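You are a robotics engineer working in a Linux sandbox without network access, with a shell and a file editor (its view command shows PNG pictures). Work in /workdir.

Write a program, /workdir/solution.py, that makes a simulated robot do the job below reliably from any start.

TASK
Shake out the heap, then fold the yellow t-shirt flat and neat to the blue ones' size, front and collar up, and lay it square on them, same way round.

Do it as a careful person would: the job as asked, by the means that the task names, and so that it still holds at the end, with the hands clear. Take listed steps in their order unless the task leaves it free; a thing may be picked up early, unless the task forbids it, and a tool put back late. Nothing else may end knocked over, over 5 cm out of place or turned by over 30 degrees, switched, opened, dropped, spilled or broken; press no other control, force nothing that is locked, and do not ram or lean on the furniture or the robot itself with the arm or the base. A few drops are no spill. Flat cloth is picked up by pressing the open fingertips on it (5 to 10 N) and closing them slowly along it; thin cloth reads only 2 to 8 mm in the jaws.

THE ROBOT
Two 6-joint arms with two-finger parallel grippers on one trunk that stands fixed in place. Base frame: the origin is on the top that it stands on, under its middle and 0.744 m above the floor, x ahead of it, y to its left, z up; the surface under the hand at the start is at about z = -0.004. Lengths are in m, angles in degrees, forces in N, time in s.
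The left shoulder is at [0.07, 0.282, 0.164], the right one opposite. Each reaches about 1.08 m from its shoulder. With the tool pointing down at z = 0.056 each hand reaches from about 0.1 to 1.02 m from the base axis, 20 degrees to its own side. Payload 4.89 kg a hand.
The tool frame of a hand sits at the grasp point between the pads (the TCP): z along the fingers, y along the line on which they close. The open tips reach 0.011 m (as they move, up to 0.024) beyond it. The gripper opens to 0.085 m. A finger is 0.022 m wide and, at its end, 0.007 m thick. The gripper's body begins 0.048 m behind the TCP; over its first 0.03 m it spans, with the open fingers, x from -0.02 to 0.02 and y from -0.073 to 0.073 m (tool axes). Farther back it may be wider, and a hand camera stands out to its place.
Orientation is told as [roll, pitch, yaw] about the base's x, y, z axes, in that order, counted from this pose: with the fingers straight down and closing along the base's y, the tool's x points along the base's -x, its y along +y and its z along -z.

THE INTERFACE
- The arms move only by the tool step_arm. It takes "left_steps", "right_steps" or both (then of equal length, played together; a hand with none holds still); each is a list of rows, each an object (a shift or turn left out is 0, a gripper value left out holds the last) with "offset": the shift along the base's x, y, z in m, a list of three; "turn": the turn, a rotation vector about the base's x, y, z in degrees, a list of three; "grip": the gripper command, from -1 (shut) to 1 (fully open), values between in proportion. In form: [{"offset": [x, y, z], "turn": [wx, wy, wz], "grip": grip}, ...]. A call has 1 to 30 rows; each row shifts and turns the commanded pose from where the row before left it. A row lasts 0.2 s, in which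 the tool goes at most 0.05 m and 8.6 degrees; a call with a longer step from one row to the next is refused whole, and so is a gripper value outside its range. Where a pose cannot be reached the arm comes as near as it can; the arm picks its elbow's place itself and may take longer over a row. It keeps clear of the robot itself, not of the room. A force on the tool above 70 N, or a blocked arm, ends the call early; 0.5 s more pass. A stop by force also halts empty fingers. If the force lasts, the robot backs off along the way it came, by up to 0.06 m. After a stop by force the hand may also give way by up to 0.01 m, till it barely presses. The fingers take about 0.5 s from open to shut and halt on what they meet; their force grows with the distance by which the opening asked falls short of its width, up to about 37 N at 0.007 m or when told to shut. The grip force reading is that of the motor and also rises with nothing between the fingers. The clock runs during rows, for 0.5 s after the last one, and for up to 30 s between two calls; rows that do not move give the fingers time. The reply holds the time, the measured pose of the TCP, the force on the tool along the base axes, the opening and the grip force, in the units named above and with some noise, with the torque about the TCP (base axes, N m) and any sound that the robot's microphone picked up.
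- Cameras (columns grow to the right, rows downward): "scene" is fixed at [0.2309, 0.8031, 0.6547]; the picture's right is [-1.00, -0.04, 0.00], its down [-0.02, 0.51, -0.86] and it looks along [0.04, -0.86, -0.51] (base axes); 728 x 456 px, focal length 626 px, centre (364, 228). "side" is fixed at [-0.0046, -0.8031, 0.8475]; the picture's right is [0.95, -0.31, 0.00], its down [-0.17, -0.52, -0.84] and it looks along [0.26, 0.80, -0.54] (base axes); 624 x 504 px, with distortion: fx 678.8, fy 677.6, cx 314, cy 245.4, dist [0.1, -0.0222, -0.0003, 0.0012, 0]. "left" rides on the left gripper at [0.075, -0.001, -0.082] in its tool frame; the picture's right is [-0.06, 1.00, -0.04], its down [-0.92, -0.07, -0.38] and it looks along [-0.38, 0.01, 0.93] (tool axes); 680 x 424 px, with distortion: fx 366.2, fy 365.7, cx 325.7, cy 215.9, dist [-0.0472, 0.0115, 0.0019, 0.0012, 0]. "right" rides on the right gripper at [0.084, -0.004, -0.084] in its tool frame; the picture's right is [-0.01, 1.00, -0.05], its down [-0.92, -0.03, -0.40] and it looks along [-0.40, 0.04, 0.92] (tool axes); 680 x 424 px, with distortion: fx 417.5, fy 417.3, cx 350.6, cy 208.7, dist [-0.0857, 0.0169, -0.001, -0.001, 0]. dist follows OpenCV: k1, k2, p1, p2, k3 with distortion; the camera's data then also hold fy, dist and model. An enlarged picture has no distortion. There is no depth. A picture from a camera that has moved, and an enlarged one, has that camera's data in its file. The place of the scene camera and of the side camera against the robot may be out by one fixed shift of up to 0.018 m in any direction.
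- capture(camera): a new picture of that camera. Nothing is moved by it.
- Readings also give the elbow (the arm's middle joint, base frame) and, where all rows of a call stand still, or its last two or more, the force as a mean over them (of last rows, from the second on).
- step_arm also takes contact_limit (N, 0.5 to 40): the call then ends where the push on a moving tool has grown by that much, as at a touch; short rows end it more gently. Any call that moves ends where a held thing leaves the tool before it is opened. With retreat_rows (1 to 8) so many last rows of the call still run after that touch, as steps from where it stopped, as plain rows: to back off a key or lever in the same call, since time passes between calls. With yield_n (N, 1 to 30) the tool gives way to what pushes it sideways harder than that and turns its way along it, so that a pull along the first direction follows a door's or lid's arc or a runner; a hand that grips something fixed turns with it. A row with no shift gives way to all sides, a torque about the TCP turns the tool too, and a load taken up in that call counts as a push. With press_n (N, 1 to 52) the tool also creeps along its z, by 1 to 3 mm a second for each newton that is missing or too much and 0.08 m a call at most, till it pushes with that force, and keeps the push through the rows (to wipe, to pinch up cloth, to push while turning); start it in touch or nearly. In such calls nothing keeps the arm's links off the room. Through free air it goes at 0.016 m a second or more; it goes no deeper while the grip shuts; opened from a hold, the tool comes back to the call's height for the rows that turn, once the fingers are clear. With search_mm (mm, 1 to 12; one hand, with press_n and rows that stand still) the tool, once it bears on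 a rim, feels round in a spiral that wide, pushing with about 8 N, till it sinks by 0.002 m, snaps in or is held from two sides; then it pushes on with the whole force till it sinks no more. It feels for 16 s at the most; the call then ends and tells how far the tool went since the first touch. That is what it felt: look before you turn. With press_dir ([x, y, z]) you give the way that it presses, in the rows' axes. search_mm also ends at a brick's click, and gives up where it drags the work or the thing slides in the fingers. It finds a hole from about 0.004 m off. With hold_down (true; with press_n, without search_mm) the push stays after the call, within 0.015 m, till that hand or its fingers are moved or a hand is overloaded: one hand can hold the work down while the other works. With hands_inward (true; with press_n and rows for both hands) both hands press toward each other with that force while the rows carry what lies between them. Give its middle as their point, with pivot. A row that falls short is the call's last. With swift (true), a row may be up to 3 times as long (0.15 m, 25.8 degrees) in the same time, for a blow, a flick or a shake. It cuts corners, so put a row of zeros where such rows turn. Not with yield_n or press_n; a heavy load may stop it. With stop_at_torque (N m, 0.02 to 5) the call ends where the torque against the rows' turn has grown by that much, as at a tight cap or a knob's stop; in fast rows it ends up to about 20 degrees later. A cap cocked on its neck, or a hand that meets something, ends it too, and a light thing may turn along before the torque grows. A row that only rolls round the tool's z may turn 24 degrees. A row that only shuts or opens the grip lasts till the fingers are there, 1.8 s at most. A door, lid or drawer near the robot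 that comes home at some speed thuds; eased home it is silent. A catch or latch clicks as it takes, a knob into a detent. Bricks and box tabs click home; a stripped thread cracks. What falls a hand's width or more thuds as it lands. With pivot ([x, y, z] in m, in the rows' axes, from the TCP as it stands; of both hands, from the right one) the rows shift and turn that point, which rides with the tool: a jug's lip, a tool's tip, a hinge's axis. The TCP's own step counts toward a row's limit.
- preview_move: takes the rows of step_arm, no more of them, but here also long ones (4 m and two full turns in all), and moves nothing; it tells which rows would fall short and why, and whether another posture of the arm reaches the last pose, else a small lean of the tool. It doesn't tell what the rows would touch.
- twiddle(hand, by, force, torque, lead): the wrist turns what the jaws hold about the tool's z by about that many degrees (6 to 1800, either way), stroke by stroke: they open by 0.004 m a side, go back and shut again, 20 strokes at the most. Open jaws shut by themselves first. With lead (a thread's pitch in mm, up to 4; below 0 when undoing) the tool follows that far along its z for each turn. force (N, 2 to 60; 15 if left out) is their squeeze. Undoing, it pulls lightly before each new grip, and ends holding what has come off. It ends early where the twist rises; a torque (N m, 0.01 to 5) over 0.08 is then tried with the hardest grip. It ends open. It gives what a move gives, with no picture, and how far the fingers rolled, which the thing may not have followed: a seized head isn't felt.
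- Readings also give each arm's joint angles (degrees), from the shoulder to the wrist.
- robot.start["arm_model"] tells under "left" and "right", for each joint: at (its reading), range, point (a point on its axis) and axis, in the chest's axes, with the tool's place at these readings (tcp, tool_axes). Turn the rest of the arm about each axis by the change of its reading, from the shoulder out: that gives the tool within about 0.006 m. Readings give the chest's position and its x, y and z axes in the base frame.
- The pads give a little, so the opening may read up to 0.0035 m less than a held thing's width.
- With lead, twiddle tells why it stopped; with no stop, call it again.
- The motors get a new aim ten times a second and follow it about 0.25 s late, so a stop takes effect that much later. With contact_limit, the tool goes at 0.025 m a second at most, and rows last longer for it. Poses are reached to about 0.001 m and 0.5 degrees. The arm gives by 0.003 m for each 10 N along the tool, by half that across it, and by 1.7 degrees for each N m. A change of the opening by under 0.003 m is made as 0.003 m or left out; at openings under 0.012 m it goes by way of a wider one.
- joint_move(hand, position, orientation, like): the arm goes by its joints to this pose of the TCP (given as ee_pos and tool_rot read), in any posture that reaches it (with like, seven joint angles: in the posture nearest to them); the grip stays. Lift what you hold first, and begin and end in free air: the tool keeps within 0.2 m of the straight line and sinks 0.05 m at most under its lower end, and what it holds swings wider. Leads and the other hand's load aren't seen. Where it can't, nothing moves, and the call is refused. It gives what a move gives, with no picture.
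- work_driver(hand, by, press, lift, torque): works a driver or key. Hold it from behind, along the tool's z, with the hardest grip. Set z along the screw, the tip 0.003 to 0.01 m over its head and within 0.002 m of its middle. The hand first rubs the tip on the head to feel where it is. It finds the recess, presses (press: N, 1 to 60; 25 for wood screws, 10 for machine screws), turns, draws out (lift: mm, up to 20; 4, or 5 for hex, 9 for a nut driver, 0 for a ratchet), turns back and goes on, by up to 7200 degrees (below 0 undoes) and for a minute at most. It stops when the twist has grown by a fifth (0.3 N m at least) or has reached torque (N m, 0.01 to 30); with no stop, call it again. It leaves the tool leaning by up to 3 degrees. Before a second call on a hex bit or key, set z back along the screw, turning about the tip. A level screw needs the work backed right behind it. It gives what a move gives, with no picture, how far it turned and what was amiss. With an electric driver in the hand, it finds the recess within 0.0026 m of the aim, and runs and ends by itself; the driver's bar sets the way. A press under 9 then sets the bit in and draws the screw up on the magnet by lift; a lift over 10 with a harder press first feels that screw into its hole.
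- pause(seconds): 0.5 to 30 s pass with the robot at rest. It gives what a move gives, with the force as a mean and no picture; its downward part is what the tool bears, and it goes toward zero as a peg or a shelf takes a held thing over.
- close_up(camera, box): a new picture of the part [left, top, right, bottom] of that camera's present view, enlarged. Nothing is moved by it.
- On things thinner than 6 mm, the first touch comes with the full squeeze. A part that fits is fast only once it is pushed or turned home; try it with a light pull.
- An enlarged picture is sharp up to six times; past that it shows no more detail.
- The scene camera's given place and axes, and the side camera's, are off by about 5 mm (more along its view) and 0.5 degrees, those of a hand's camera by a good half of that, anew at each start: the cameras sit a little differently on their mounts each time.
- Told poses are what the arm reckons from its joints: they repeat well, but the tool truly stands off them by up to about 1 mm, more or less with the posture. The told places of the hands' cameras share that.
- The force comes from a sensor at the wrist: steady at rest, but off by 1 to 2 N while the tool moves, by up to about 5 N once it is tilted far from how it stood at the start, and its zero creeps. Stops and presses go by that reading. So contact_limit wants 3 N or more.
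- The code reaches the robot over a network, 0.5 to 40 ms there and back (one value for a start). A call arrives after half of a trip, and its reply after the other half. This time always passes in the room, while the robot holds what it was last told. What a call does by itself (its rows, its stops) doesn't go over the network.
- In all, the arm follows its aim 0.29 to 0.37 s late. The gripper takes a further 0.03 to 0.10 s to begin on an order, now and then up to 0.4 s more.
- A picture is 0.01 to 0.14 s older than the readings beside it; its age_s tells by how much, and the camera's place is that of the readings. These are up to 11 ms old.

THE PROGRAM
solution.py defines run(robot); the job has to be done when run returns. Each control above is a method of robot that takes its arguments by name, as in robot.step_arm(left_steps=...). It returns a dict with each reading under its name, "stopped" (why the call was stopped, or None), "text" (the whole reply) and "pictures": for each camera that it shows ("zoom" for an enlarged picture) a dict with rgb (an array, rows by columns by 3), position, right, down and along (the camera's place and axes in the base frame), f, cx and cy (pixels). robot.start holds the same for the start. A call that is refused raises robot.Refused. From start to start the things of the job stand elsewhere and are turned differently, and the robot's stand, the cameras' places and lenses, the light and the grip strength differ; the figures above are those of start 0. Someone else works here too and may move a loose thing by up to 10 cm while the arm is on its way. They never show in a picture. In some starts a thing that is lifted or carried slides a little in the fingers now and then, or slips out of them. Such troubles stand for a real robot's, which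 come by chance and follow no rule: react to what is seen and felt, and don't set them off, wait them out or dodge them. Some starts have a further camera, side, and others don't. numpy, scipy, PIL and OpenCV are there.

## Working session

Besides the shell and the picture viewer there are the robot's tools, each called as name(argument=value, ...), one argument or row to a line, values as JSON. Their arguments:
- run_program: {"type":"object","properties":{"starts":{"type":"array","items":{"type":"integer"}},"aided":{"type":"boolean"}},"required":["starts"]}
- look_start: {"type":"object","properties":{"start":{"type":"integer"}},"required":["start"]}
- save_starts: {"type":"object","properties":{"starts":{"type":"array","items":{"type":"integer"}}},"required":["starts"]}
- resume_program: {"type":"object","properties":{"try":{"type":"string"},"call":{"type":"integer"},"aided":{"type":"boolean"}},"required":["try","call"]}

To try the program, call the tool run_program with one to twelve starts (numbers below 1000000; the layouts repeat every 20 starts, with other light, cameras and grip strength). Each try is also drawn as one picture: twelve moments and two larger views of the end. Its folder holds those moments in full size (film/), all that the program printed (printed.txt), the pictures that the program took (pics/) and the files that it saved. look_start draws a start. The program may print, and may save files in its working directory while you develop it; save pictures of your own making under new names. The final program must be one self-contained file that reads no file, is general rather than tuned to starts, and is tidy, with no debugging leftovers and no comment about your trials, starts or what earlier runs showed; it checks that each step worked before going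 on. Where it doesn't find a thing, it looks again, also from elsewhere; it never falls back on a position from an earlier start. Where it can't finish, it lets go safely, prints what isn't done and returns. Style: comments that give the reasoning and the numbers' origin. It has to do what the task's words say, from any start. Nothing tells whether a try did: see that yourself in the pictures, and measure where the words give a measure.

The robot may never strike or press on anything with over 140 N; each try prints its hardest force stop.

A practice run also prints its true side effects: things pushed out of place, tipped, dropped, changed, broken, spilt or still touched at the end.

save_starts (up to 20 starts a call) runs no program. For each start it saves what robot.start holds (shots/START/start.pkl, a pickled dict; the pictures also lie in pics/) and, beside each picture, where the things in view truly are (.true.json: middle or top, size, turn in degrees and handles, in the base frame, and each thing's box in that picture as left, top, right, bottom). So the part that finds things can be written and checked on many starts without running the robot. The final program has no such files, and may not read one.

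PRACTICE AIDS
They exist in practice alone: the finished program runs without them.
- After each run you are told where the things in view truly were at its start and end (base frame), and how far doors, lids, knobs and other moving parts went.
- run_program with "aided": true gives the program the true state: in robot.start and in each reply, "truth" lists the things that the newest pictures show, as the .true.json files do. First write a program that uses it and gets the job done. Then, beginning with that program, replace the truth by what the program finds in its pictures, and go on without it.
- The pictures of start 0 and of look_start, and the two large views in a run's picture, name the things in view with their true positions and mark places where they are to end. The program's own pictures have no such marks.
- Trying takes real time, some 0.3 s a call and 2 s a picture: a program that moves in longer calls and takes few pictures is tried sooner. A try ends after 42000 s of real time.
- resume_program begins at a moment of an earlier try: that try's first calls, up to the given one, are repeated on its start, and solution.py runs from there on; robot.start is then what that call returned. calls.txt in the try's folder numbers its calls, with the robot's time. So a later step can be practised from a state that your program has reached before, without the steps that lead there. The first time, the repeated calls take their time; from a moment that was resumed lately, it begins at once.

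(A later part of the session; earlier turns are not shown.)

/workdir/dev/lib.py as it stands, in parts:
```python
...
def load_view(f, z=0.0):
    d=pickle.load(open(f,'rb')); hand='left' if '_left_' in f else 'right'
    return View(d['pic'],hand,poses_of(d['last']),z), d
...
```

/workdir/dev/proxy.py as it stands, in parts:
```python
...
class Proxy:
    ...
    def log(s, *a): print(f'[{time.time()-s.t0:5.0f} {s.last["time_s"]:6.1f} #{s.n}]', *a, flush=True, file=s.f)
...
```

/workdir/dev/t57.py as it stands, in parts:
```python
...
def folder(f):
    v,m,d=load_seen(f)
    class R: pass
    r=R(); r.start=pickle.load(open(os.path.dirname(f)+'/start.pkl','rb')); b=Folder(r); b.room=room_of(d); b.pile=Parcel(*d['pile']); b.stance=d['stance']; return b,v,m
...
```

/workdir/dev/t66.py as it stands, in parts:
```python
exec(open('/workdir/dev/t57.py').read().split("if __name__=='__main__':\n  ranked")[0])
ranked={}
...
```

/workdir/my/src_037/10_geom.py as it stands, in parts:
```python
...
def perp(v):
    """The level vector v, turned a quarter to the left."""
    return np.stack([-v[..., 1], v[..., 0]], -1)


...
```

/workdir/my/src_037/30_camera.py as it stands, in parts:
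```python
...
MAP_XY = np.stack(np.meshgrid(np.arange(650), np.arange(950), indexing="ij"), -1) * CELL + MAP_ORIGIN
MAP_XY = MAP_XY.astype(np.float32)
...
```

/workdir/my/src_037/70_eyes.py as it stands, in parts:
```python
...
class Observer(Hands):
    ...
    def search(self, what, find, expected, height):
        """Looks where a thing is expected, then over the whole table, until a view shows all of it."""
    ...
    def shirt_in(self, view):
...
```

View /workdir/my/m.png

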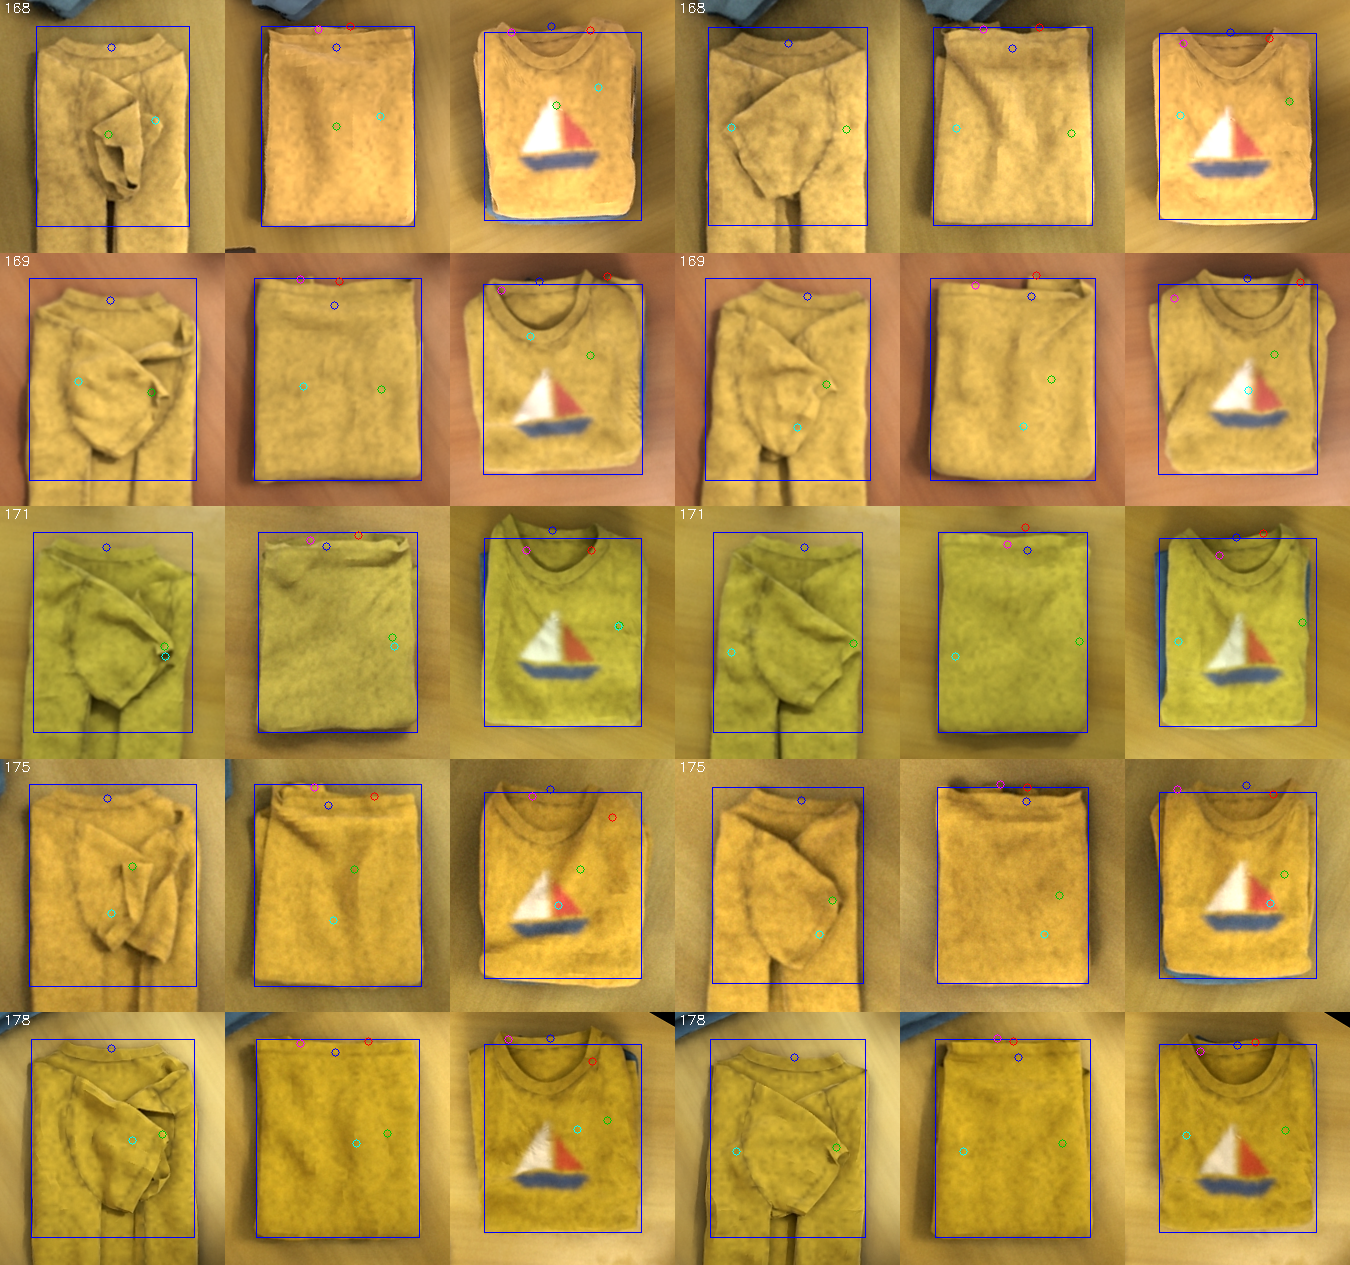

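```bash
cd /workdir && cat dev/t57.py | head -30; sed -n 1,200p dev/t59.py | head -30; sed -n 140,150p runs/037_start169/calls.txt | cut -c1-400; grep -n 'stack' -A14 runs/037_start169/log.txt | head -40 | cut -c1-200
```

```text
exec(open('/workdir/dev/seen.py').read().split("if __name__")[0])
def folder(f):
    v,m,d=load_seen(f)
    class R: pass
    r=R(); r.start=pickle.load(open(os.path.dirname(f)+'/start.pkl','rb')); b=Folder(r); b.room=room_of(d); b.pile=Parcel(*d['pile']); b.stance=d['stance']; return b,v,m
if __name__=='__main__':
  ranked={}
  for n in ('098','107','116','125'):
    b,v,m=folder(f'runs/031_start121/seen_{n}_yellow_draw_out.pkl'); b.ranked=ranked; b.ranked_for=b.pile.middle
    def sl(options,hanging,floor=0.11):
        plan,o=b.best_laying(options,hanging); print(n,len(options),plan and (plan.cost,o[1:]))
    b.shake_and_lay=sl; b.spread_by_ends(m,np.array([-0.259,-0.966]))
  for f in (line_places,spread_places,flat_places): print(f.__name__,[(round(p.cost,1),np.round(p.origin,2).tolist(),round(heading(p.along))) for p in b.places(f)])
# the last fold sequence of each run, in the flat shirt's frame
exec(open('/workdir/dev/seen.py').read().split("if __name__")[0])
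def frame_draw(v,m,d,o,al,W,txt,S=640):
    xs=np.arange(-0.05,0.47,1/S); ys=np.arange(-0.27,0.27,1/S)
    xy=placed(np.stack(np.meshgrid(xs,ys,indexing='ij'),-1),o,al)
    im=cv2.remap(v.picture['rgb'],project(v.picture,np.dstack([xy,np.full(xy.shape[:2],d['height'])])).astype(np.float32),None,cv2.INTER_CUBIC)
    im=np.clip(im*(150/np.median(im[...,1])),0,255).astype(np.uint8)
    A=np.array([al,perp(al)]).T; px=lambda p: np.round((((np.asarray(p)[...,:2]-o)@A-[xs[0],ys[0]])*S)[...,::-1]).astype(np.int32)
    cv2.polylines(im,[px(placed([[0,W/2],[0.43,W/2],[0.43,-W/2],[0,-W/2]],o,al))],True,(0,0,255))
    t=d['truth'].get('shirt')
    if t:
        for p,col in zip(t['own_corners']+[t['neck']],[(255,0,0),(255,0,255),(0,200,0),(0,255,255),(0,0,255)]): cv2.circle(im,tuple(map(int,px(p))),4,col,1)
    cv2.putText(im,txt,(3,12),0,0.45,(255,255,255),1); return im
def seqs(run):
    F=sorted(glob.glob(f'{run}/seen_*yellow*')); num=lambda f:int(f.split('seen_')[1][:3])
    for l in open(run+'/log.txt'):
        if '>> fold ' in l:
            n=int(re.search(r'#(\d+)',l)[1]); i=max(k for k,f in enumerate(F) if num(f)<=n); yield [F[i]]+list(itertools.takewhile(lambda f:'_fold' in f,F[i+1:]))
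if __name__=='__main__':
  T=[]
  for run in sys.argv[1:]:
    for S in seqs(run):
        if len(S)<3: continue
        v,m,d=load_seen(S[0]); s=fit_shirt(m)
        for k,f in enumerate(S[:3]+S[-1:]):
            im=frame_draw(*load_seen(f),s.neck,s.down,d['pile'][3],''); im=np.ascontiguousarray(im[:,80:-80] if k>1 else im); cv2.putText(im,re.sub(r'.*start|seen_|_yellow.*','',f),(3,12),0,0.45,(255,255,255),1); T.append(im)
  R=[np.hstack(T[i:i+4]) for i in range(0,len(T),4)]; grid(R,2)
140 296.0 s step_arm
141 297.0 s step_arm
142 299.0 s step_arm
143 299.0 s capture
144 302.8 s step_arm
145 304.0 s step_arm
146 304.8 s step_arm
147 305.6 s step_arm
148 307.3 s step_arm
149 309.9 s step_arm
150 311.7 s step_arm
146:[ 1159  236.0 #99] >> stack [[0.307, 0.059], [-0.485, -0.875], 0.224, 0.186]
147-[ 1160  238.4 #100]   2r swift=True l:[0.3162,0.1145,0.3989] F[-0.4,0.0,0.1] o84.8 r:[0.4549,-0.2182,0.3765] F[0.2,-0.5,-0.5] o85.3
148:[ 1161  238.4 #101]   cap right stack [[0.252, -0.035, -0.003], [0.289, -0.058, -0.004], [0.27, 0.092, 0.011], [0.344, 0.047, 0.001]] [0.27, -0.015, -0.004] 0.28 0.026
149-[ 1161  238.4 #101] == fit_pile [[0.402, -0.254], [0.97, 0.242], 0.21, 0.176] cpu 0.1
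150-[ 1164  242.1 #102]   10r swift=True l:[0.2927,0.1853,0.0653] F[-0.3,0.6,-0.3] o54.0 r:[0.4279,0.1127,0.0664] F[-0.1,-0.4,-0.1] o59.2
151-[ 1175  243.3 #103]   3r l:[0.2934,0.184,0.0195] F[-2.8,-1.3,13.6] o56.0 r:[0.4236,0.1153,0.0202] F[-1.0,-0.4,8.7] o60.0
152-[ 1187  244.2 #104]   1r l:[0.2932,0.1841,0.0198] F[-1.6,-1.1,11.0] o55.5 r:[0.4237,0.1156,0.0202] F[-0.9,-0.3,8.4] o60.0
153-[ 1199  245.0 #105]   1r l:[0.2934,0.1843,0.0204] F[-1.3,-0.7,8.5] o55.3 r:[0.4238,0.1156,0.0202] F[-1.1,-0.4,8.7] o60.0
154-[ 1232  246.6 #106]   5r l:[0.2821,0.163,0.0255] F[2.2,2.1,8.2] o6.5 r:[0.4113,0.0921,0.0258] F[1.3,1.1,7.8] o6.5
155-[ 1232  246.6 #106] == pinch True cpu 0.0
156-[ 1306  251.3 #107]   16r swift=True l:[0.5224,-0.1484,0.2853] F[-0.6,0.5,-0.7] o5.3 r:[0.5579,-0.2926,0.2867] F[0.5,0.1,-0.4] o6.5
157-[ 1473  255.4 #108]   13r l:[0.313,-0.2002,0.074] F[-0.2,0.0,0.3] o4.7 r:[0.345,-0.3451,0.0759] F[0.7,-0.6,0.2] o6.5
158-[ 1504  257.2 #109]   5r l:[0.2934,-0.2049,0.1212] F[-0.6,-0.1,-0.9] o60.0 r:[0.3222,-0.3562,0.1213] F[0.4,-0.3,-0.6] o60.5
159-[ 1506  259.5 #110]   4r swift=True l:[0.1967,0.0449,0.2496] F[0.3,0.5,-0.6] o60.0 r:[0.3796,-0.201,0.3757] F[-0.3,-0.1,0.1] o85.3
160:[ 1507  259.5 #111]   cap right stack [[0.501, -0.178, 0.05], [0.515, -0.296, 0.039], [0.42, -0.218, 0.047], [0.457, -0.278, 0.045]] [0.514, -0.252, 0.043] 0.27 0.071
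161-[ 1507  259.5 #112]   cap right sterA [[0.501, -0.178, 0.05], [0.515, -0.296, 0.039], [0.42, -0.218, 0.047], [0.457, -0.278, 0.045]] [0.514, -0.252, 0.043] 0.27 0.071
162-[ 1508  261.4 #113]   2r l:[0.196,0.0463,0.2494] F[0.2,0.0,-0.4] o60.0 r:[0.3021,-0.2456,0.3708] F[0.1,-0.3,0.0] o85.3
163-[ 1509  261.4 #114]   cap right sterA [[0.501, -0.178, 0.05], [0.515, -0.296, 0.039], [0.42, -0.218, 0.047], [0.457, -0.278, 0.045]] [0.514, -0.252, 0.043] 0.27 0.071
164-[ 1513  266.6 #115]   22r swift=True l:[0.3199,-0.3225,0.1031] F[-0.1,0.2,-0.2] o44.0 r:[0.0587,-0.8181,0.3993] F[-0.1,-0.6,-0.3] o85.3
165-[ 1540  270.5 #116]   16r l:[0.2969,-0.2284,0.1532] F[-0.3,-0.2,-0.2] o44.0 r:[0.059,-0.818,0.3995] F[0.1,-0.7,-0.2] o85.3
166-[ 1540  270.5 #116] == pat None cpu 0.2
167-[ 1542  271.8 #117]   3r swift=True l:[0.2821,-0.2692,0.3645] F[-0.6,2.3,-0.1] o85.3 r:[0.0587,-0.918,0.5491] F[0.2,-0.6,-0.4] o85.3
168:[ 1542  271.8 #118]   cap left stack [[0.501, -0.178, 0.05], [0.515, -0.296, 0.039], [0.42, -0.218, 0.047], [0.457, -0.278, 0.045]] [0.514, -0.252, 0.043] 0.28 0.071
169-[ 1543  271.8 #119]   cap left sterB [[0.501, -0.178, 0.05], [0.515, -0.296, 0.039], [0.42, -0.218, 0.047], [0.457, -0.278, 0.045]] [0.514, -0.252, 0.043] 0.28 0.071
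170-[ 1544  273.1 #120]   2r l:[0.2396,-0.1899,0.356] F[0.0,1.4,-0.2] o85.3 r:[0.0587,-0.9178,0.5491] F[0.1,-0.2,-0.4] o85.3
171-[ 1544  273.1 #121]   cap left sterB [[0.501, -0.178, 0.05], [0.515, -0.296, 0.039], [0.42, -0.218, 0.047], [0.457, -0.278, 0.045]] [0.514, -0.252, 0.043] 0.28 0.071
172-[ 1546  274.6 #122]   3r swift=True l:[0.3624,-0.2611,0.1073] F[-0.4,0.6,0.1] o44.5 r:[0.059,-0.9182,0.5493] F[0.3,0.0,-0.3] o85.3
173-[ 1574  278.0 #123]   14r l:[0.4205,-0.2469,0.1577] F[-0.4,0.5,-0.1] o44.5 r:[0.0588,-0.9181,0.5492] F[0.1,0.1,-0.3] o85.3
174-[ 1574  278.0 #123] == pat None cpu 0.0
175-[ 1575  279.2 #124]   3r swift=True l:[0.3595,-0.2694,0.3703] F[-0.4,1.3,-0.6] o85.3 r:[0.0587,-0.9181,0.5492] F[0.3,0.0,-0.3] o85.3
176:[ 1576  279.2 #125]   cap left stack [[0.501, -0.178, 0.05], [0.515, -0.296, 0.039], [0.421, -0.218, 0.044], [0.457, -0.278, 0.043]] [0.514, -0.253, 0.042] 0.28 0.071
177-[ 1577  279.2 #126]   cap left sterC [[0.501, -0.178, 0.05], [0.515, -0.296, 0.039], [0.421, -0.218, 0.044], [0.457, -0.278, 0.043]] [0.514, -0.253, 0.042] 0.28 0.071
178-[ 1578  280.5 #127]   2r l:[0.3145,-0.1914,0.3706] F[0.0,1.7,0.2] o85.3 r:[0.0591,-0.9178,0.5493] F[0.1,-0.2,-0.1] o85.3
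179-[ 1578  280.5 #128]   cap left sterC [[0.501, -0.178, 0.05], [0.515, -0.296, 0.039], [0.421, -0.218, 0.044], [0.457, -0.278, 0.043]] [0.514, -0.253, 0.042] 0.28 0.071
180:[ 1578  280.5 #128] == stack None cpu 0.9
181-[ 1579  281.6 #129]   2r swift=True l:[0.4385,-0.1901,0.3866] F[0.4,1.0,-0.2] o85.3 r:[0.0591,-0.9181,0.5493] F[0.4,-0.2,-0.2] o85.3
182:[ 1580  281.6 #130]   cap left stack [[0.501, -0.178, 0.05], [0.515, -0.296, 0.039], [0.421, -0.218, 0.044], [0.457, -0.278, 0.043]] [0.514, -0.253, 0.042] 0.28 0.071
183-[ 1580  281.6 #130] !! folded_square Failed('the folded shirt measures 0.215 by 0.198 m, not 0.210 by 0.176 m')
184-[ 1580  281.6 #130] !! check_on_pile Failed('the folded shirt measures 0.215 by 0.198 m, not 0.210 by 0.176 m')
185-[ 1582  284.3 #131]   8r swift=True l:[0.3803,0.0389,0.3992] F[0.2,-0.5,-0.1] o85.3 r:[0.4018,-0.3091,0.3753] F[0.5,-0.6,-0.2] o85.3
```

```bash
cd /workdir && sed -e "s/^        r=\[first.*/        r=[first,wrap(heading(P.up)-heading(-p.up)),1000*(P.middle-p.middle)@perp(P.up),1000*(P.middle-p.middle)@P.up,heading(P.up),wrap(heading(p.up)-heading(-s.down))*10,a[2,1],b[2,1]-a[2,1],1000*(print_of(load_seen(nxt[0])[0],m2).mean(0)-P.middle)@perp(P.up),b[2,1],*(10*np.array([float(x) for x in re.findall(r' o([\\\\d.]+)',held[-3])]))[::1 if h0[0]>0 else -1]]/" -e "s/'first turn.*r1'/'first turn lat lon up prot neck0 dneck print neck1 oL oR'/" dev/t70.py > dev/t73.py; cat >> dev/t73.py <<'EOF'
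print(np.corrcoef(np.array(R).T)[7])
EOF
python3 dev/t73.py runs/036_start* runs/037_start*
```

```text
140     1  -124  -263   -22   -18     6    14   -11    -2     3    70    64
142     1   -93  -192   228   -32    -7    11    -9    -1     1    80    73
143     1     9  -331   126     5    -6   -16    -7   -13   -23    70    67
144    -1   -46  -275     7    12    29   -28   -15   -38   -43    56    76
145    -1    16  -346    98     6    -4    -5    -3   -23    -8    73    53
146    -1   -26  -228  -150    38    20    -4    -2   -17    -6    59    66
148    -1   -50  -231  -115    57   -10    -8     2   -16    -6    81    60
152    -1   -22  -221   259   -23    -8     4   -16   -18   -12    52    72
154    -1  -148    37   289   -88    19    -9    -9   -27   -18    65    75
157     1   -90  -319    87   -27    29    13     8    -2    21    73    68
159     1   -79  -240   -15   -16    69    14   -10    -3     3    59    73
168     1   -52  -212  -122    57    -1    -2   -11   -12   -13    57    69
168    -1   -49  -202  -121    57    -2    -1    -7   -15    -8    84    72
169     1   -47  -327    17    14    21    -4   -22   -19   -26    65    65
169     1   -52  -300   -12    14    67    21   -10     5    11    60    67
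171     1   -32  -221   310   -14    37   -13     2   -13   -11    72    80
171     1   -34  -193   314   -15    60    17   -18     1    -1    72    84
175     1     2  -205  -192    59    -9   -11    -3   -22   -14    68    72
175     1  -152  -172  -414    60    33    15    -5     0    10    72    60
178     1   -62  -250   -15    -1    -1    -3   -11   -21   -14    80    76
178     1   -67  -242    -2    -3    37     6    -7    -9    -0    76    80
184    -1   -40  -308    -6    12    -7   -18    -7   -23   -25    67    85
184     1   -38  -383   -34    13    26     2   -22   -16   -20    63    78
185     1     2  -330   171     6    34    -7   -17   -13   -24    53    63
187     1   -10  -386   152   -10    -7     7   -10    -3    -3    72    72
187     1   -17  -410   150   -10     6    -4     1   -11    -2    77    72
190    -1   -90  -400   148   -23    -5     7    -4     0     2    69    79
190     1   -92  -422   147   -23    10     4     2    -3     6    73    76
193     1   -82  -260    41   -20    13    -4     9    -7     5    68    68
193     1   -84  -299    13   -20    -2    -9   -13   -13   -21    81    72
196     1    -4  -168   472   -98   -16   -13     5    -8    -8    74    74
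    first  turn   lat   lon    up  prot neck0 dneck print neck1    oL    oR
avg     0   -53  -268    58    -1    14    -1    -7   -12    -8    69    71
std     1    42    91   174    37    23    11     8    10    13     8     7
[-0.018 -0.07   0.018  0.059 -0.148 -0.23  -0.089  1.     0.21   0.528  0.396 -0.14 ]
```

```bash
cd /workdir && python3 - <<'EOF'
import pickle,glob
for f in ['runs/037_start169/cap_130_left_stack.pkl','runs/037_start196/cap_163_*']:
    d=pickle.load(open(glob.glob(f)[0],'rb'))
    for t in d['truth']: print(t)
EOF
cat dev/t38.py; ls runs/037_start178 | grep -v pkl
```

```text
{'name': 'yellow t-shirt', 'centre': [0.403, -0.262, 0.045], 'corners': [[0.328, -0.367, 0.051], [0.506, -0.339, 0.057], [0.49, -0.149, 0.041], [0.291, -0.199, 0.047]], 'top_z': 0.071, 'own_corners': [[0.501, -0.178, 0.05], [0.515, -0.296, 0.039], [0.421, -0.218, 0.044], [0.457, -0.278, 0.043]], 'lies_open': 0.28, 'neck': [0.514, -0.253, 0.042]}
{'name': 'folded blue t-shirt', 'centre': [0.405, -0.256, 0.023], 'corners': [[0.313, -0.353, 0.024], [0.515, -0.325, 0.027], [0.469, -0.143, 0.03], [0.278, -0.218, 0.027]], 'top_z': 0.034}
{'name': 'folded blue t-shirt', 'centre': [0.398, -0.252, 0.004], 'corners': [[0.301, -0.345, 0.006], [0.503, -0.325, -0.005], [0.496, -0.164, 0.009], [0.273, -0.208, 0.007]], 'top_z': 0.014}
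{'name': 'yellow t-shirt', 'centre': [0.202, -0.197, 0.046], 'corners': [[0.108, -0.293, 0.051], [0.269, -0.317, 0.046], [0.31, -0.12, 0.05], [0.125, -0.103, 0.055]], 'top_z': 0.064, 'own_corners': [[0.208, -0.29, 0.042], [0.16, -0.293, 0.043], [0.197, -0.207, 0.042], [0.157, -0.222, 0.052]], 'lies_open': 0.27, 'neck': [0.182, -0.315, 0.037]}
{'name': 'folded blue t-shirt', 'centre': [0.203, -0.209, 0.024], 'corners': [[0.099, -0.286, 0.029], [0.284, -0.309, 0.031], [0.285, -0.105, 0.026], [0.146, -0.087, 0.026]], 'top_z': 0.035}
{'name': 'folded blue t-shirt', 'centre': [0.21, -0.204, 0.005], 'corners': [[0.103, -0.275, 0.011], [0.286, -0.307, 0.012], [0.296, -0.103, 0.008], [0.159, -0.08, 0.007]], 'top_z': 0.014}
exec(open('/workdir/dev/seen.py').read().split("if __name__")[0])
for run in sorted(sys.argv[1:]):
    for f in [f for f in sorted(glob.glob(f'{run}/seen_*yellow_stack*')) if pickle.load(open(f,'rb'))['height']>0.03]:
        v,m,d=load_seen(f); P=Parcel(*d['pile']); top=fit_parcel(m,P.up); t=d['truth'].get('shirt')
        try: check_on_pile(v,m,P,0.018); r='ok'
        except Failed as e: r=str(e)
        print(f[5:25],f"neck {1000*(find_collar(v,m,top)-P.middle)@perp(P.up):.0f} true {1000*(t['neck'][:2]-P.middle)@perp(P.up) if t else 0:.0f} crease",*[f'{1e4*crease_area(v,m,k):.1f}' for k in (0.1,0.15,0.25)],r)
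calls.txt
film
film.png
log.txt
pics
printed.txt
solution.py
```

```bash
cd /workdir && ls -lt dev/e*.py dev/x*.py my | head -60; grep -l -i 'collar' dev/e*.py dev/x*.py; cat dev/x1.py; ls runs | tr '\n' ' '
```

```text
-rw-r--r-- 1 agent agent 1729 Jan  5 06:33 dev/x2.py
-rw-r--r-- 1 agent agent  508 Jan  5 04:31 dev/x1.py
-rw-r--r-- 1 agent agent  281 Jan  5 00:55 dev/e17.py
-rw-r--r-- 1 agent agent 1776 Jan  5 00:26 dev/e16.py
-rw-r--r-- 1 agent agent 2672 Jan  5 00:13 dev/e15.py
-rw-r--r-- 1 agent agent 1174 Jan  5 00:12 dev/e14.py
-rw-r--r-- 1 agent agent 1842 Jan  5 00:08 dev/ends.py
-rw-r--r-- 1 agent agent  973 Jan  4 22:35 dev/e11.py
-rw-r--r-- 1 agent agent 1550 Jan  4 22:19 dev/e13.py
-rw-r--r-- 1 agent agent 2069 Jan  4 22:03 dev/e12.py
-rw-r--r-- 1 agent agent 2158 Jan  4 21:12 dev/e10.py
-rw-r--r-- 1 agent agent 1802 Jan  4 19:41 dev/e9.py
-rw-r--r-- 1 agent agent  595 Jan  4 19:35 dev/e8.py
-rw-r--r-- 1 agent agent  295 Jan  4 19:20 dev/ed.py
-rw-r--r-- 1 agent agent  764 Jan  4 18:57 dev/e7.py
-rw-r--r-- 1 agent agent 7266 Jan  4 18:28 dev/e6.py
-rw-r--r-- 1 agent agent 4988 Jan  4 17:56 dev/e5.py
-rw-r--r-- 1 agent agent 2163 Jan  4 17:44 dev/e4.py
-rw-r--r-- 1 agent agent 3641 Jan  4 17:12 dev/e3.py
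-rw-r--r-- 1 agent agent 3273 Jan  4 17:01 dev/e2.py
-rw-r--r-- 1 agent agent 1063 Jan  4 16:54 dev/e1.py

my:
total 38680
-rw-r--r-- 1 agent agent 2526636 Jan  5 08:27 m.png
drwxr-xr-x 2 agent agent    4096 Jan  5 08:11 src_037
-rw-r--r-- 1 agent agent 2871976 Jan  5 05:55 m2.png
drwxr-xr-x 2 agent agent    4096 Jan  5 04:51 src_036
-rw-r--r-- 1 agent agent    2121 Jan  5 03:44 route2.py
-rw-r--r-- 1 agent agent  323315 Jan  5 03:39 places.pkl
-rw-r--r-- 1 agent agent  175335 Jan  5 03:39 routes.pkl
-rw-r--r-- 1 agent agent    8664 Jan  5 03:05 t49.txt
drwxr-xr-x 2 agent agent    4096 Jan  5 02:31 src_031
-rw-r--r-- 1 agent agent     809 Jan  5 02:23 t20_before.txt
drwxr-xr-x 2 agent agent    4096 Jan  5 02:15 src_030
drwxr-xr-x 2 agent agent    4096 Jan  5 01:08 src_029
-rw-r--r-- 1 agent agent 1215675 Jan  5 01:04 m1.png
-rw-r--r-- 1 agent agent    3162 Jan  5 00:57 t20.txt
drwxr-xr-x 2 agent agent    4096 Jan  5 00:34 src_023
drwxr-xr-x 2 agent agent    4096 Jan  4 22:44 src_022
-rw-r--r-- 1 agent agent 8192226 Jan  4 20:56 seg_c.pkl
-rw-r--r-- 1 agent agent 8192226 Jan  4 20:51 seg_b.pkl
-rw-r--r-- 1 agent agent 8192226 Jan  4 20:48 seg_a.pkl
-rw-r--r-- 1 agent agent 1814540 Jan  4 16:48 ov_side_1.png
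-rw-r--r-- 1 agent agent 1862451 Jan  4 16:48 ov_side_0.png
-rw-r--r-- 1 agent agent 2055374 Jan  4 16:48 ov_scene_1.png
-rw-r--r-- 1 agent agent 2106096 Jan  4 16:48 ov_scene_0.png

def dev_run(robot):
    b = setup(robot, '031_start127', 87)
    global plan_near
    old = plan_near
    plan_near = lambda room, tracks, stance: old(room, tracks, stance) if len(tracks) == 1 else None
    v, m = b.find_the_shirt(0.012); parcel = fit_parcel(m, unit(np.array(robot.truth['shirt']['neck'][:2]) - outline(m).mean(0)))
    b.stack(m, parcel)
    try: check_on_pile(*b.find_the_shirt(PILE_HEIGHT + 0.02), b.pile, 0.018)
    except Failed: pass
    oblique(b, robot, b.pile.middle, 0.04, 'obl')
002_start1 003_start0 004_start13 004_start15 004_start5 004_start9 005_start0 005_start13 005_start15 005_start17 005_start19 005_start25 005_start33 005_start35 005_start45 005_start5 005_start53 005_start6 006_start1 006_start10 006_start11 006_start12 006_start14 006_start16 006_start2 006_start3 006_start4 006_start7 006_start8 006_start9 007_start45 008_start45 009_start45 010_start45 011_start45 012_start45 013_start45 014_start60 014_start61 014_start64 014_start65 014_start66 014_start68 014_start73 014_start74 014_start75 014_start77 014_start78 014_start79 015_start0 015_start10 015_start11 015_start12 015_start13 015_start15 015_start17 015_start2 015_start5 015_start6 015_start7 015_start9 016_start78 017_start78 018_start78 019_start78 020_start78 021_start78 022_start78 023_start80 023_start81 023_start82 023_start83 023_start84 023_start87 023_start88 023_start89 023_start92 023_start94 023_start96 023_start99 024_start92 025_start92 026_start92 027_start92 028_start92 029_start92 030_start101 030_start103 030_start104 030_start105 030_start106 030_start108 030_start110 030_start111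 030_start112 030_start113 030_start115 030_start116 031_start120 031_start121 031_start122 031_start123 031_start124 031_start127 031_start128 031_start129 031_start134 031_start137 031_start138 031_start139 032_start121 033_start121 034_start121 035_start127 036_start140 036_start141 036_start142 036_start143 036_start144 036_start145 036_start146 036_start148 036_start152 036_start154 036_start157 036_start159 037_start161 037_start168 037_start169 037_start171 037_start175 037_start178 037_start184 037_start185 037_start187 037_start190 037_start193 037_start196 
```

```bash
cd /workdir && for f in e9 e10 e12 e13 e15 e16; do echo "# $f"; cat dev/$f.py; done | cut -c1-220; sed -n 1,200p dev/e6.py | grep -n -i -E 'def |stack' | head -20
```

```text
# e9
def run(robot):
    robot, b = setup(robot); robot.tag = 'flatdone'; b.shirt_area = placed(OUTLINE, np.array([0.4, 0.42]), direction(280))
    v, m = b.find_the_shirt(); S = fit_shirt(m); robot.log(S[:3], S.matched.sum()); n = perp(S.down)
    def mk(hand, tips, w):
        poses = from_tips(np.array(tips)); poses[0, 2] += w / 2 * abs(tool_axes(poses[0])[2, 1])
        poses = np.vstack([poses[:1], poses, poses[-1:]]); poses[[0, -1], 2] += 0.05
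        return Plan(0, (hand,), with_idle_hand(b.room, hand, poses, b.stance))
    for k, (at, out, lean, yaw) in enumerate((((0.422, 0.08), S.down, 20, 0), ((0.422, 0.0), S.down, 35, 0), ((0.422, -0.08), S.down, 0, 30), ((0.33, 0.155), n, -10, 0), ((0.24, 0.155), n, -20, 0))):
        h = Hold(rim_near(m, on_shirt(S, at), out), direction(heading(out) + yaw), BITE)
        t = pinch_poses(h, ZT); t += [t[1] + [0, 0, 0.035, 0, 0, 0], t[1] + [0, 0, 0.012, 0, 0, 0]]; t = np.array(t); t[:, 4:] = lean * out
        plan = mk('left', t, 0.048); robot.log('trial', lean, yaw, b.room.is_free(plan.stances))
        b.pinch(plan, 0.07); robot.snap(f'p{k}shut', 'left')
        try: b.follow(plan.stances[3:-1])
        except Failed as e: robot.log(e)
        b.let_go(plan)
    v, m = b.find_the_shirt(); S = fit_shirt(m)
    for side, order in ((-1, 1), (1, -1)):
        for t in side_fold_tracks(S, side, 0.178, ZT, m)[::order]:
            t[:, 4:] = 0; plan = plan_tracks(b.room, [t], b.stance)
            b.pinch(plan); b.follow(plan.stances[3:-1], (0.045, 8)); b.set_fingers(plan.hands, 0.025)
            i = HANDS.index(plan.hands[0]); s1 = b.stance.copy(); s1[i, :2] -= 0.03 * side * perp(S.down); s1[i, 2] += 0.003; s2 = s1.copy(); s2[i, 2] += 0.045
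            b.follow([s1, s1, s2])
        robot.tag = 'sidedone'; v, m = b.find_the_shirt()
# e10

def dev_run(robot):
    b = Folder(robot); b.find_the_table(); b.room.wall_distance -= 0.03
    rng = np.random.default_rng(start_no()); out = []; free = Room(b.room.wall_normal, 9); free.left_edge = 9; free.table_z = -9
    G = globals(); g0 = arms_gap; G['arms_gap'] = lambda a, c: g0(a, c) - 0.025
    def gaps(S):
        A = [arm_balls(h, S[:, i]) for i, h in enumerate(HANDS)]
        return np.array([g0(A[0][0], A[1][0]), np.minimum(*[ball_gap(a[0][:, MOVING], BALL_RADII[MOVING], MAST, MAST_RADII) for a in A]) - 0.015,
                         np.minimum(*[ball_gap(a[0][:, FRONT], BALL_RADII[FRONT], a[0][:, ROOT], BALL_RADII[ROOT]) for a in A]) - 0.032, np.minimum(A[0][1], A[1][1])])
    t0 = time.time()
    for it in range(40):
        if time.time() - t0 > 600: break
        kind = it % 5; which = 1 if kind == 4 else 0
        while True:
            N = 300; S = np.zeros((N, 2, 6)); c = rng.uniform([0.1, -0.45, 0.2], [0.55, 0.45, 0.45], (N, 3)); a = rng.uniform(-20, 200, N)
            d = rng.uniform(0.12, 0.25, N) if kind < 2 else rng.uniform(0.2, 0.6, N)
            for i, sg in enumerate((1, -1)):
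                S[:, i, :3] = c; S[:, i, :2] += sg * direction(a) * d[:, None] / 2
                S[:, i, 3] = wrap(a + 180 * rng.integers(2, size=N) + rng.normal(size=N) * (10 if kind < 2 else 90)); S[:, i, 4:] = rng.normal(size=(N, 2)) * 18
            g = gaps(S); ok = (g[which] < 0.06) & (b.room.clearance(by_hand(S)) > 0.01) & (g[1:].min(0) > 0.03)
            if ok.any(): break
        op = rng.choice([0, 0.05])
        try: b.travel(S[ok][0], 0.22, {h: op for h in HANDS})
        except Failed as f: robot.log('failed', f); continue
        k = 0
        for _ in range(100):
            D = np.zeros((2, 6)); D[rng.integers(2), :3] = unit(rng.normal(size=3)) * 0.003
            path = b.stance + np.arange(1, 31)[:, None, None] * D; g = gaps(path)
            if g[which].min() > -0.01: continue
            r = robot.preview_move(**b.rows(path)); out.append((b.stance.copy(), path, op, r['text'])); k += 1
            if k >= 4: break
        pickle.dump(out, open('prev.pkl', 'wb'))
    robot.log('done', len(out))
# e12
def sleeve_hold(shirt, side, mask, back=0.022, bite=0.022):
    a, c = on_shirt(shirt, np.array([SHOULDER, CUFF]) * [1, side]); r = unit(c - a); out = side * perp(r)
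    end = rim_near(mask, (a + c) / 2 - 0.012 * out, r, 0.08)
    return Hold(rim_near(mask, end - (0.008 + back) * r, out), out, bite), r, (end - a) @ r
def untuck_track(hold, r, tz, way, side):
    track = pinch_poses(hold, tz); p = held_point(hold)
    for dr, do, z, lr, lo, yaw in way: track.append(pose(p + dr * r + do * hold.out, tz + z, track[0][3] - side * yaw, lr * r + lo * hold.out))
    return np.array(track)
WAYS = {1: [(-0.005, -0.03, 0.085, -30, 0, 0), (-0.04, 0, 0.008, -30, 15, 0), (-0.04, 0.012, 0.008, -30, 15, 0)],
        -1: [(-0.015, -0.025, 0.085, -30, 0, 50), (-0.015, -0.005, 0.02, -30, 15, 40), (-0.01, 0, 0.008, -30, 15, 0), (-0.01, 0.012, 0.008, -30, 15, 0)]}
def cuff_track(shirt, side, mask, tz):
    a, c = on_shirt(shirt, np.array([SHOULDER, CUFF]) * [1, side]); out = side * perp(shirt.down)
    rim = outline(mask); far = rim @ out
    hold = Hold(rim_near(mask, rim[far > far.max() - 0.006].mean(0), out), out, 0.024)
    track = pinch_poses(hold, tz); end = c - 0.014 * out; yaw = track[0][3]
    return np.array(track + [pose((held_point(hold) + end) / 2, tz + 0.04, yaw, 15 * out), pose(end, tz + 0.008, yaw, 30 * out), pose(end + 0.016 * out, tz + 0.008, yaw, 30 * out)])
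def dev_run(robot):
    b = setup(robot, '014_start78', 70)
    v, mask = b.find_the_shirt(); shirt = fit_shirt(mask)
    for side in (1, -1):
        hold, r, end = sleeve_hold(shirt, side, mask); robot.log(side, hold, end)
        plan = b.planned([untuck_track(hold, r, b.room.table_z, WAYS[side], side)]); h = plan.hands[0]
        b.pinch(plan)
        b.follow(plan.stances[3:4], FOLD_ROW); robot.snap(f'up', h)
        b.finish(plan, 4, FOLD_ROW); robot.tag = 'after'
    v, mask = b.find_the_shirt(); shirt = fit_shirt(mask)
    plan = b.planned([cuff_track(shirt, side, mask, b.room.table_z) for side in (1, -1)])
    b.pinch(plan); b.finish(plan, 3, FOLD_ROW); b.find_the_shirt()
# e13
def sleeve_hold(shirt, side, mask, most):
    a, c = on_shirt(shirt, np.array([SHOULDER, CUFF]) * [1, side]); r = unit(c - a); out = side * perp(r)
    end = (rim_near(mask, (a + c) / 2 - 0.012 * out, r, 0.08) - a) @ r
    return Hold(rim_near(mask, a + min(most, end - 0.024) * r, out), out, 0.024), end
def by_shoulders(b, robot, mask, shirt, most, yaw, lean, wider):
    tz = b.room.table_z
    holds, ends = zip(*[sleeve_hold(shirt, side, mask, most) for side in (-1, 1)]); robot.log(ends)
    mid = np.mean([held_point(h) for h in holds], 0); hanging = 0.2; ahead = -shirt.down
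    width = np.linalg.norm(held_point(holds[0]) - held_point(holds[1]))
    stops = [(mid - 0.21 * ahead, 0.21, 0), (mid - 0.09 * ahead, 0.1, 15), (mid, 0.014, 25), (mid + 0.015 * ahead, 0.012, 30), (mid + 0.035 * ahead, 0.01, 30)]
    tr = np.delete(carrying_tracks(holds, tz, ahead, stops, width + wider), [2, 3, 4], 1)
    tr[0, 2:-2, 3] += yaw; tr[1, 2:-2, 3] -= yaw
    tr[0, 2:-2, 4:] -= lean * perp(ahead); tr[1, 2:-2, 4:] += lean * perp(ahead)
    plan = b.planned(tr); robot.log(np.round(plan.stances, 2).reshape(-1, 12).tolist()[3:6])
    b.pinch(plan); b.follow(plan.stances[3:4], CARRY_ROW); robot.snap('mid', *HANDS)
    b.finish(plan, 4, LAY_ROW)
def dev_run(robot):
    b = setup(robot, '014_start78', 70)
    v, mask = b.find_the_shirt(); shirt = fit_shirt(mask)
    for a in ((0.036, 45, 0, 0.0), (0.036, 45, 25, 0.0), (0.03, 75, 0, 0.0)):
        by_shoulders(b, robot, mask, shirt, *a)
        v, mask = b.find_the_shirt(); shirt = fit_shirt(mask)
# e15
def plan_tips(b, tips, opening):
    """one hand, upright or leaning sideways, through these tip poses"""
    best = None
    for lean in (0, 12, -12, 24, -24, 36, -36):
        for hand in HANDS:
            for turn in (-360, -180, 0, 180, 360):
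                t = np.array(tips); t[:, 3] += turn; t[:, 4:] = lean * direction(t[0, 3])
                p = from_tips(t); p[:, :3] += (SHUT_REACH - tip_reach(opening)) * tool_axes(p)[..., 2]
                gap = b.room.arm_clearance(hand, blend([p[0], *p]))[1].min()
                if gap < MARGIN: continue
                st = with_idle_hand(b.room, hand, p, b.stance)
                if st is not None and (best is None or gap > best[0]): best = (gap, hand, st)
        if best: return best[1:]
def touch(b, hand, st, force):
    b.follow([backed_off(st, [hand], 0, 0.03)]); f0 = b.upward_forces()
    b.follow([backed_off(st, [hand], 0, u) for u in (0.012, 0.004, 0.004)]); dz = 0.004
    for _ in range(5):
        f = (b.upward_forces() - f0)[HANDS.index(hand)]
        if f > force - 1: break
        dz -= 0.0003 * (force - max(f, 0)) + 0.001 * (f < 1); b.follow([backed_off(st, [hand], 0, dz)] * 2)
    return dz
def gather(b, robot, shirt, side):
    tz = b.room.table_z; out = side * perp(shirt.down); yaw = heading(out) - 90
    p = on_shirt(shirt, [0.09, side * 0.15]) - 0.0425 * out
    hand, st = plan_tips(b, [pose(p, tz + 0.05, yaw), pose(p, tz, yaw), pose(p - 0.0425 * out, tz, yaw)], 0.085)
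    b.travel(st[0], 0.11, {hand: 0.085}); dz = touch(b, hand, st[1], 5)
    ops = np.array([0.085, 0.08, 0.074, 0.066, 0.056, 0.044, 0.03, 0.014, 0.014])
    way = [backed_off(st[1] + (st[2] - st[1]) * (1 - o / 0.085), [hand], (tip_reach(o) - tip_reach(0.085)), dz) for o in ops]
    b.play(way, {hand: ops}); robot.snap('mid', hand, 'scene')
    b.play(way[::-1], {hand: ops[::-1]}); b.follow(st[:1])
def slide(b, robot, shirt, side, way=0.09, opening=0.07):
    tz = b.room.table_z; out = side * perp(shirt.down); yaw = heading(shirt.down) - 90
    p = on_shirt(shirt, [0.09, side * 0.14])
    hand, st = plan_tips(b, [pose(p, tz + 0.05, yaw), pose(p, tz, yaw), pose(p - way * out, tz, yaw)], opening)
    b.travel(st[0], 0.11, {hand: opening}); dz = touch(b, hand, st[1], 4)
    b.follow([backed_off(st[2], [hand], 0, dz)], (0.02, 8)); robot.snap('mid', hand, 'scene')
    b.follow([backed_off(st[1], [hand], 0, dz)], (0.02, 8)); b.follow(st[:1])
def dev_run(robot):
    b = setup(robot, '023_start92', 55)
    v, mask = b.find_the_shirt(); shirt = fit_shirt(mask)
    for side, f in ((-1, slide), (1, gather)):
        f(b, robot, shirt, side)
        v, mask = b.find_the_shirt(); shirt = fit_shirt(mask)
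# e16
def plan_tips(b, tips, opening):
    """one hand, upright or leaning sideways, through these tip poses"""
    best = None
    for lean in (0, 12, -12, 24, -24, 36, -36):
        for hand in HANDS:
            for turn in (-360, -180, 0, 180, 360):
                t = np.array(tips); t[:, 3] += turn; t[:, 4:] = lean * direction(t[0, 3])
                p = from_tips(t); p[:, :3] += (SHUT_REACH - tip_reach(opening)) * tool_axes(p)[..., 2]
                gap = b.room.arm_clearance(hand, blend([p[0], *p]))[1].min()
                if gap < MARGIN: continue
                st = with_idle_hand(b.room, hand, p, b.stance)
                if st is not None and (best is None or gap > best[0]): best = (gap, hand, st)
        if best: return best[1:]

def stroke(b, robot, shirt, side, z, opening=0.012):
    tz = b.room.table_z; line = b.pile.width / 2 - 0.008
    a, e = on_shirt(shirt, np.array([[0.105, 2 * line - 0.125], [0.105, 2 * line - 0.26]]) * [1, side]); yaw = heading(e - a)
    hand, st = plan_tips(b, [pose(a, tz + 0.06, yaw), pose(a, tz + z, yaw), pose(e, tz + z, yaw), pose(e, tz + 0.06, yaw)], opening)
    b.travel(st[0], 0.11, {hand: opening}); b.follow([st[1], (st[1] + st[2]) / 2], (0.025, 8)); robot.snap('mid', hand)
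    b.follow(st[2:], (0.025, 8))
def dev_run(robot):
    b = setup(robot, '023_start92', 55)
    v, mask = b.find_the_shirt(); shirt = fit_shirt(mask)
    for side, zs in ((1, (0.014, 0.009, 0.006)), (-1, (0.014, 0.009))):
        plan = b.pinch_layers(functools.partial(side_fold_tracks, shirt, side, b.pile.width, b.room.table_z), mask, 0.001)
        b.finish(plan, 3, FOLD_ROW)
        v, mask = b.find_the_shirt(0.007)
        for z in zs:
            stroke(b, robot, shirt, side, z)
            v, mask = b.find_the_shirt(0.007)
1:def fold_track(edge, out, point, inward, z0, inset=0.01, land=0.014, lean=45, close=None):
11:def look_at(b, robot, target, tag):
22:def setup(robot):
29:def lay_tracks(grips, outs, width, length, end, d, z0, extra=0.02, top=None, dz=0.0, lean=35):
44:def ops(a, u):
51:def frame(t):
54:def hem_relay(t, c, th):
57:def shoulder_relay(a, u, c, th):
60:def do_lay(b, robot, tr, tag):
67:def shirt_mask(v):
71:def rim_from(mask, p, d):
74:def do_fold(b, robot, tr, tag, opening=0.05):
81:def transfer_tracks(m, P, flip):
85:def do_transfer(b, robot, tr, opening=0.065):
91:def run(robot):
```

```bash
cd /workdir && cat > dev/t74.py <<'EOF'
# widths before and after the final pats
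exec(open('/workdir/dev/t57.py').read().split("if __name__")[0]+"if __name__\")[0])\n" if 0 else open('/workdir/dev/t57.py').read().split("if __name__=='__main__':\n  ranked")[0])
def edges(m,P,xs):
    L=(MAP_XY[m]-P.middle)@np.array([P.up,perp(P.up)]).T
    return [np.ptp(L[np.abs(L[:,0]-x)<0.006,1])-P.width for x in xs]+[np.percentile([L[np.abs(L[:,1]-y)<0.004,0].min() for y in np.linspace(-0.05,0.05,9)],50)+P.length/2, L[:,0].max()-P.length/2]
R=[]; num=lambda f:int(re.search(r'(?:seen|cap)_(\d+)',f)[1])
for run in sys.argv[1:]:
    for f in [f for f in sorted(glob.glob(f'{run}/seen_*yellow_stack*')) if pickle.load(open(f,'rb'))['height']>0.03]:
        A=[g for g in sorted(glob.glob(f'{run}/cap_*sterA*')) if 0<num(f)-num(g)<19]
        if len(A)<2: continue
        b,v,m=folder(f); d=pickle.load(open(f,'rb')); va,_=load_view(A[0],d['height']); ma=b.shirt_in(va)
        r=1000*np.r_[edges(ma,b.pile,(-0.08,0,0.07)),edges(m,b.pile,(-0.08,0,0.07))]; R.append(r); print(run[-3:],np.round(r))
print(np.mean(R,0)); print(np.std(R,0))
EOF
python3 dev/t74.py runs/037_start*
```

```text
168 [-22.  -9.   2.  12.  23. -17.  -6.   5.   5.  17.]
168 [ 2. -3.  5.  3. 11. -1. -2.  2. -3.  6.]
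169 [ 7. 16. 24.  6. 16.  2. 14. 26.  4. 16.]
169 [-3. 12. 33.  2. 13. -5.  9. 33.  1. 17.]
171 [-1.  5.  7.  1. 25. -1.  6.  1.  2. 25.]
171 [-12. -13. -14.   0.  13. -14. -17. -23.  -1.  16.]
175 [ 7. 10. 15.  3. 13.  4.  9. 10. -5. 10.]
175 [-13.  -4.  11.   6.  13. -15.  -6.  12.   4.  12.]
178 [-4.  4.  7.  6. 16. -3.  4.  9.  2. 18.]
178 [-8. -6. -4.  5.  8. -8. -6. -6.  5. 12.]
184 [-12.   9.  24.   5.   7. -10.  12.  26.  -1.  11.]
184 [-2. 13. 25.  1.  6. -4. 13. 27. -4.  9.]
185 [-7. 13. 16. -4.  8. -1.  9. 17. -6.  8.]
187 [-8.  6. 12. -3. 13. -7.  6. 11. -2. 17.]
187 [-6.  9. 17. -5.  9. -5.  7. 16. -6.  9.]
190 [ 7. 15. 21.  4. 11.  5. 15. 23.  3. 11.]
190 [ 5.  6.  2. -7.  9.  2.  7.  6. -8. 12.]
193 [-0.  4.  5. -3. 11.  2.  9.  7. -7. 10.]
193 [ 6.  8. 23.  0. 12.  1. 14. 22. -3.  8.]
196 [12. 10.  5. -3. 11.  9.  6.  2. -2.  6.]
[-2.639  5.18  11.884  1.606 12.44  -3.149  5.238 11.358 -1.173 12.512]
[ 8.417  7.893 11.131  4.657  4.616  6.861  8.268 12.953  4.149  4.645]
```

```bash
cd /workdir && python3 - <<'EOF'
import glob,re,numpy as np
for f in sorted(glob.glob('runs/*/log.txt')):
    L=open(f).read().split('\n')
    if not any('cap right stage' in l for l in L): continue
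    out=[]
    for l in L:
        m=re.search(r'cap \w+ (stage|stack) (\[\[.*\]\]) (\[.*?\])',l)
        if m:
            c=np.array(eval(m[2])); n=np.array(eval(m[3])); out.append(f"{m[1][-1]}{np.linalg.norm(c[0]-c[1])*1000:.0f}/z{c[:2,2].mean()*1000:.0f}/d{np.linalg.norm((c[:2].mean(0)-n)[:2])*1000:.0f}")
    print(f[5:-8],*out)
EOF
```

```text
030_start101 k52/z1/d12 e86/z66/d44 e94/z42/d10 e92/z40/d10 k92/z40/d10
030_start104 k81/z2/d18 e102/z66/d35 e114/z38/d19 e114/z37/d20 k114/z37/d20 k114/z37/d20
030_start105 k36/z3/d10 e53/z74/d33 e55/z48/d28 e54/z46/d30 k54/z46/d30 k54/z46/d30
030_start106 k80/z3/d14 e96/z76/d17 e103/z58/d12 e103/z54/d12 k103/z54/d12
030_start108 k45/z-2/d19 e72/z66/d32 e74/z38/d23 e75/z37/d23 k75/z37/d23
030_start110 k46/z13/d18 e63/z76/d40 e66/z49/d39 e65/z48/d39 k65/z48/d39 k65/z48/d39
030_start111 k54/z2/d21 e98/z68/d40 e99/z40/d35 e98/z40/d36 k98/z40/d36
030_start112 k60/z6/d22 e102/z66/d39 e110/z48/d10 e111/z45/d10 k111/z45/d10
030_start115 k67/z6/d18 e101/z78/d35 e101/z48/d9 e101/z48/d10 k101/z48/d10
030_start116 k85/z-3/d33 e129/z68/d24 e144/z40/d14 e143/z40/d14 k143/z40/d14 k143/z40/d14
031_start123 k41/z-3/d17 e65/z79/d33 e73/z50/d18 e74/z48/d19 k74/z48/d19
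031_start124 k78/z10/d18 e134/z74/d42 e140/z41/d33 e141/z40/d35 k141/z40/d35 k141/z40/d35
031_start127 k23/z8/d9 e58/z70/d29 e63/z48/d23 e63/z48/d22 k63/z48/d22
031_start128 k48/z-6/d33 e84/z66/d39 e99/z45/d14 e97/z44/d15 k97/z44/d15
031_start129 k33/z-0/d20 e75/z73/d37 e79/z44/d14 e80/z44/d14 k80/z44/d14
031_start134 k19/z-2/d11 e47/z66/d35 e56/z40/d29 e56/z39/d28 k56/z39/d28
031_start138 k27/z-3/d26 e89/z66/d27 e102/z48/d16 e102/z48/d16 k102/z48/d16
031_start139 k29/z-2/d6 e56/z70/d30 e59/z39/d27 e60/z37/d28
035_start127 k23/z8/d9 e64/z42/d31 k64/z42/d30
036_start140 k26/z-3/d23 e95/z60/d25 e111/z41/d7 e113/z40/d7 k113/z40/d7
036_start142 k26/z0/d17 e41/z78/d34 e44/z47/d25 e45/z46/d25 k45/z46/d26
036_start143 k34/z-4/d19 k37/z-3/d20 e75/z63/d34 e90/z46/d24 e90/z41/d24 k91/z41/d23 k91/z41/d23
036_start144 k25/z2/d45 e97/z62/d55 e96/z38/d45 e100/z37/d46 k100/z37/d45 k100/z37/d45
036_start145 k72/z2/d20 e78/z68/d32 e86/z44/d24 e86/z42/d24 k86/z42/d24 k86/z42/d24
036_start146 k61/z4/d33 e66/z65/d34 e85/z48/d11 e83/z44/d10 k84/z44/d9
036_start148 k58/z-4/d5 e102/z57/d31 e103/z46/d29 e103/z44/d29 k103/z43/d29
036_start152 k35/z-2/d27 e130/z57/d60 e143/z19/d51 e143/z18/d51 k142/z18/d51 k142/z18/d51
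036_start154 k56/z2/d14 e72/z64/d41 e83/z44/d27 e83/z43/d26 k83/z41/d26 k83/z41/d26
036_start157 k50/z1/d21 e70/z70/d29 e74/z54/d21 e73/z51/d20 k73/z50/d20 k73/z50/d20
036_start159 k34/z-5/d33 e97/z55/d30 e108/z38/d9 e109/z36/d10 k109/z36/d10 k109/z36/d10 k109/z36/d10 k109/z36/d10 k109/z36/d10 k109/z36/d10 k109/z36/d10 k109/z36/d10 k109/z36/d10 k109/z36/d10 k109/z36/d10 k109/z36/d10 k109/z36/d10 k109/z36/d10 k109/z36/d10 k109/z36/d10
```

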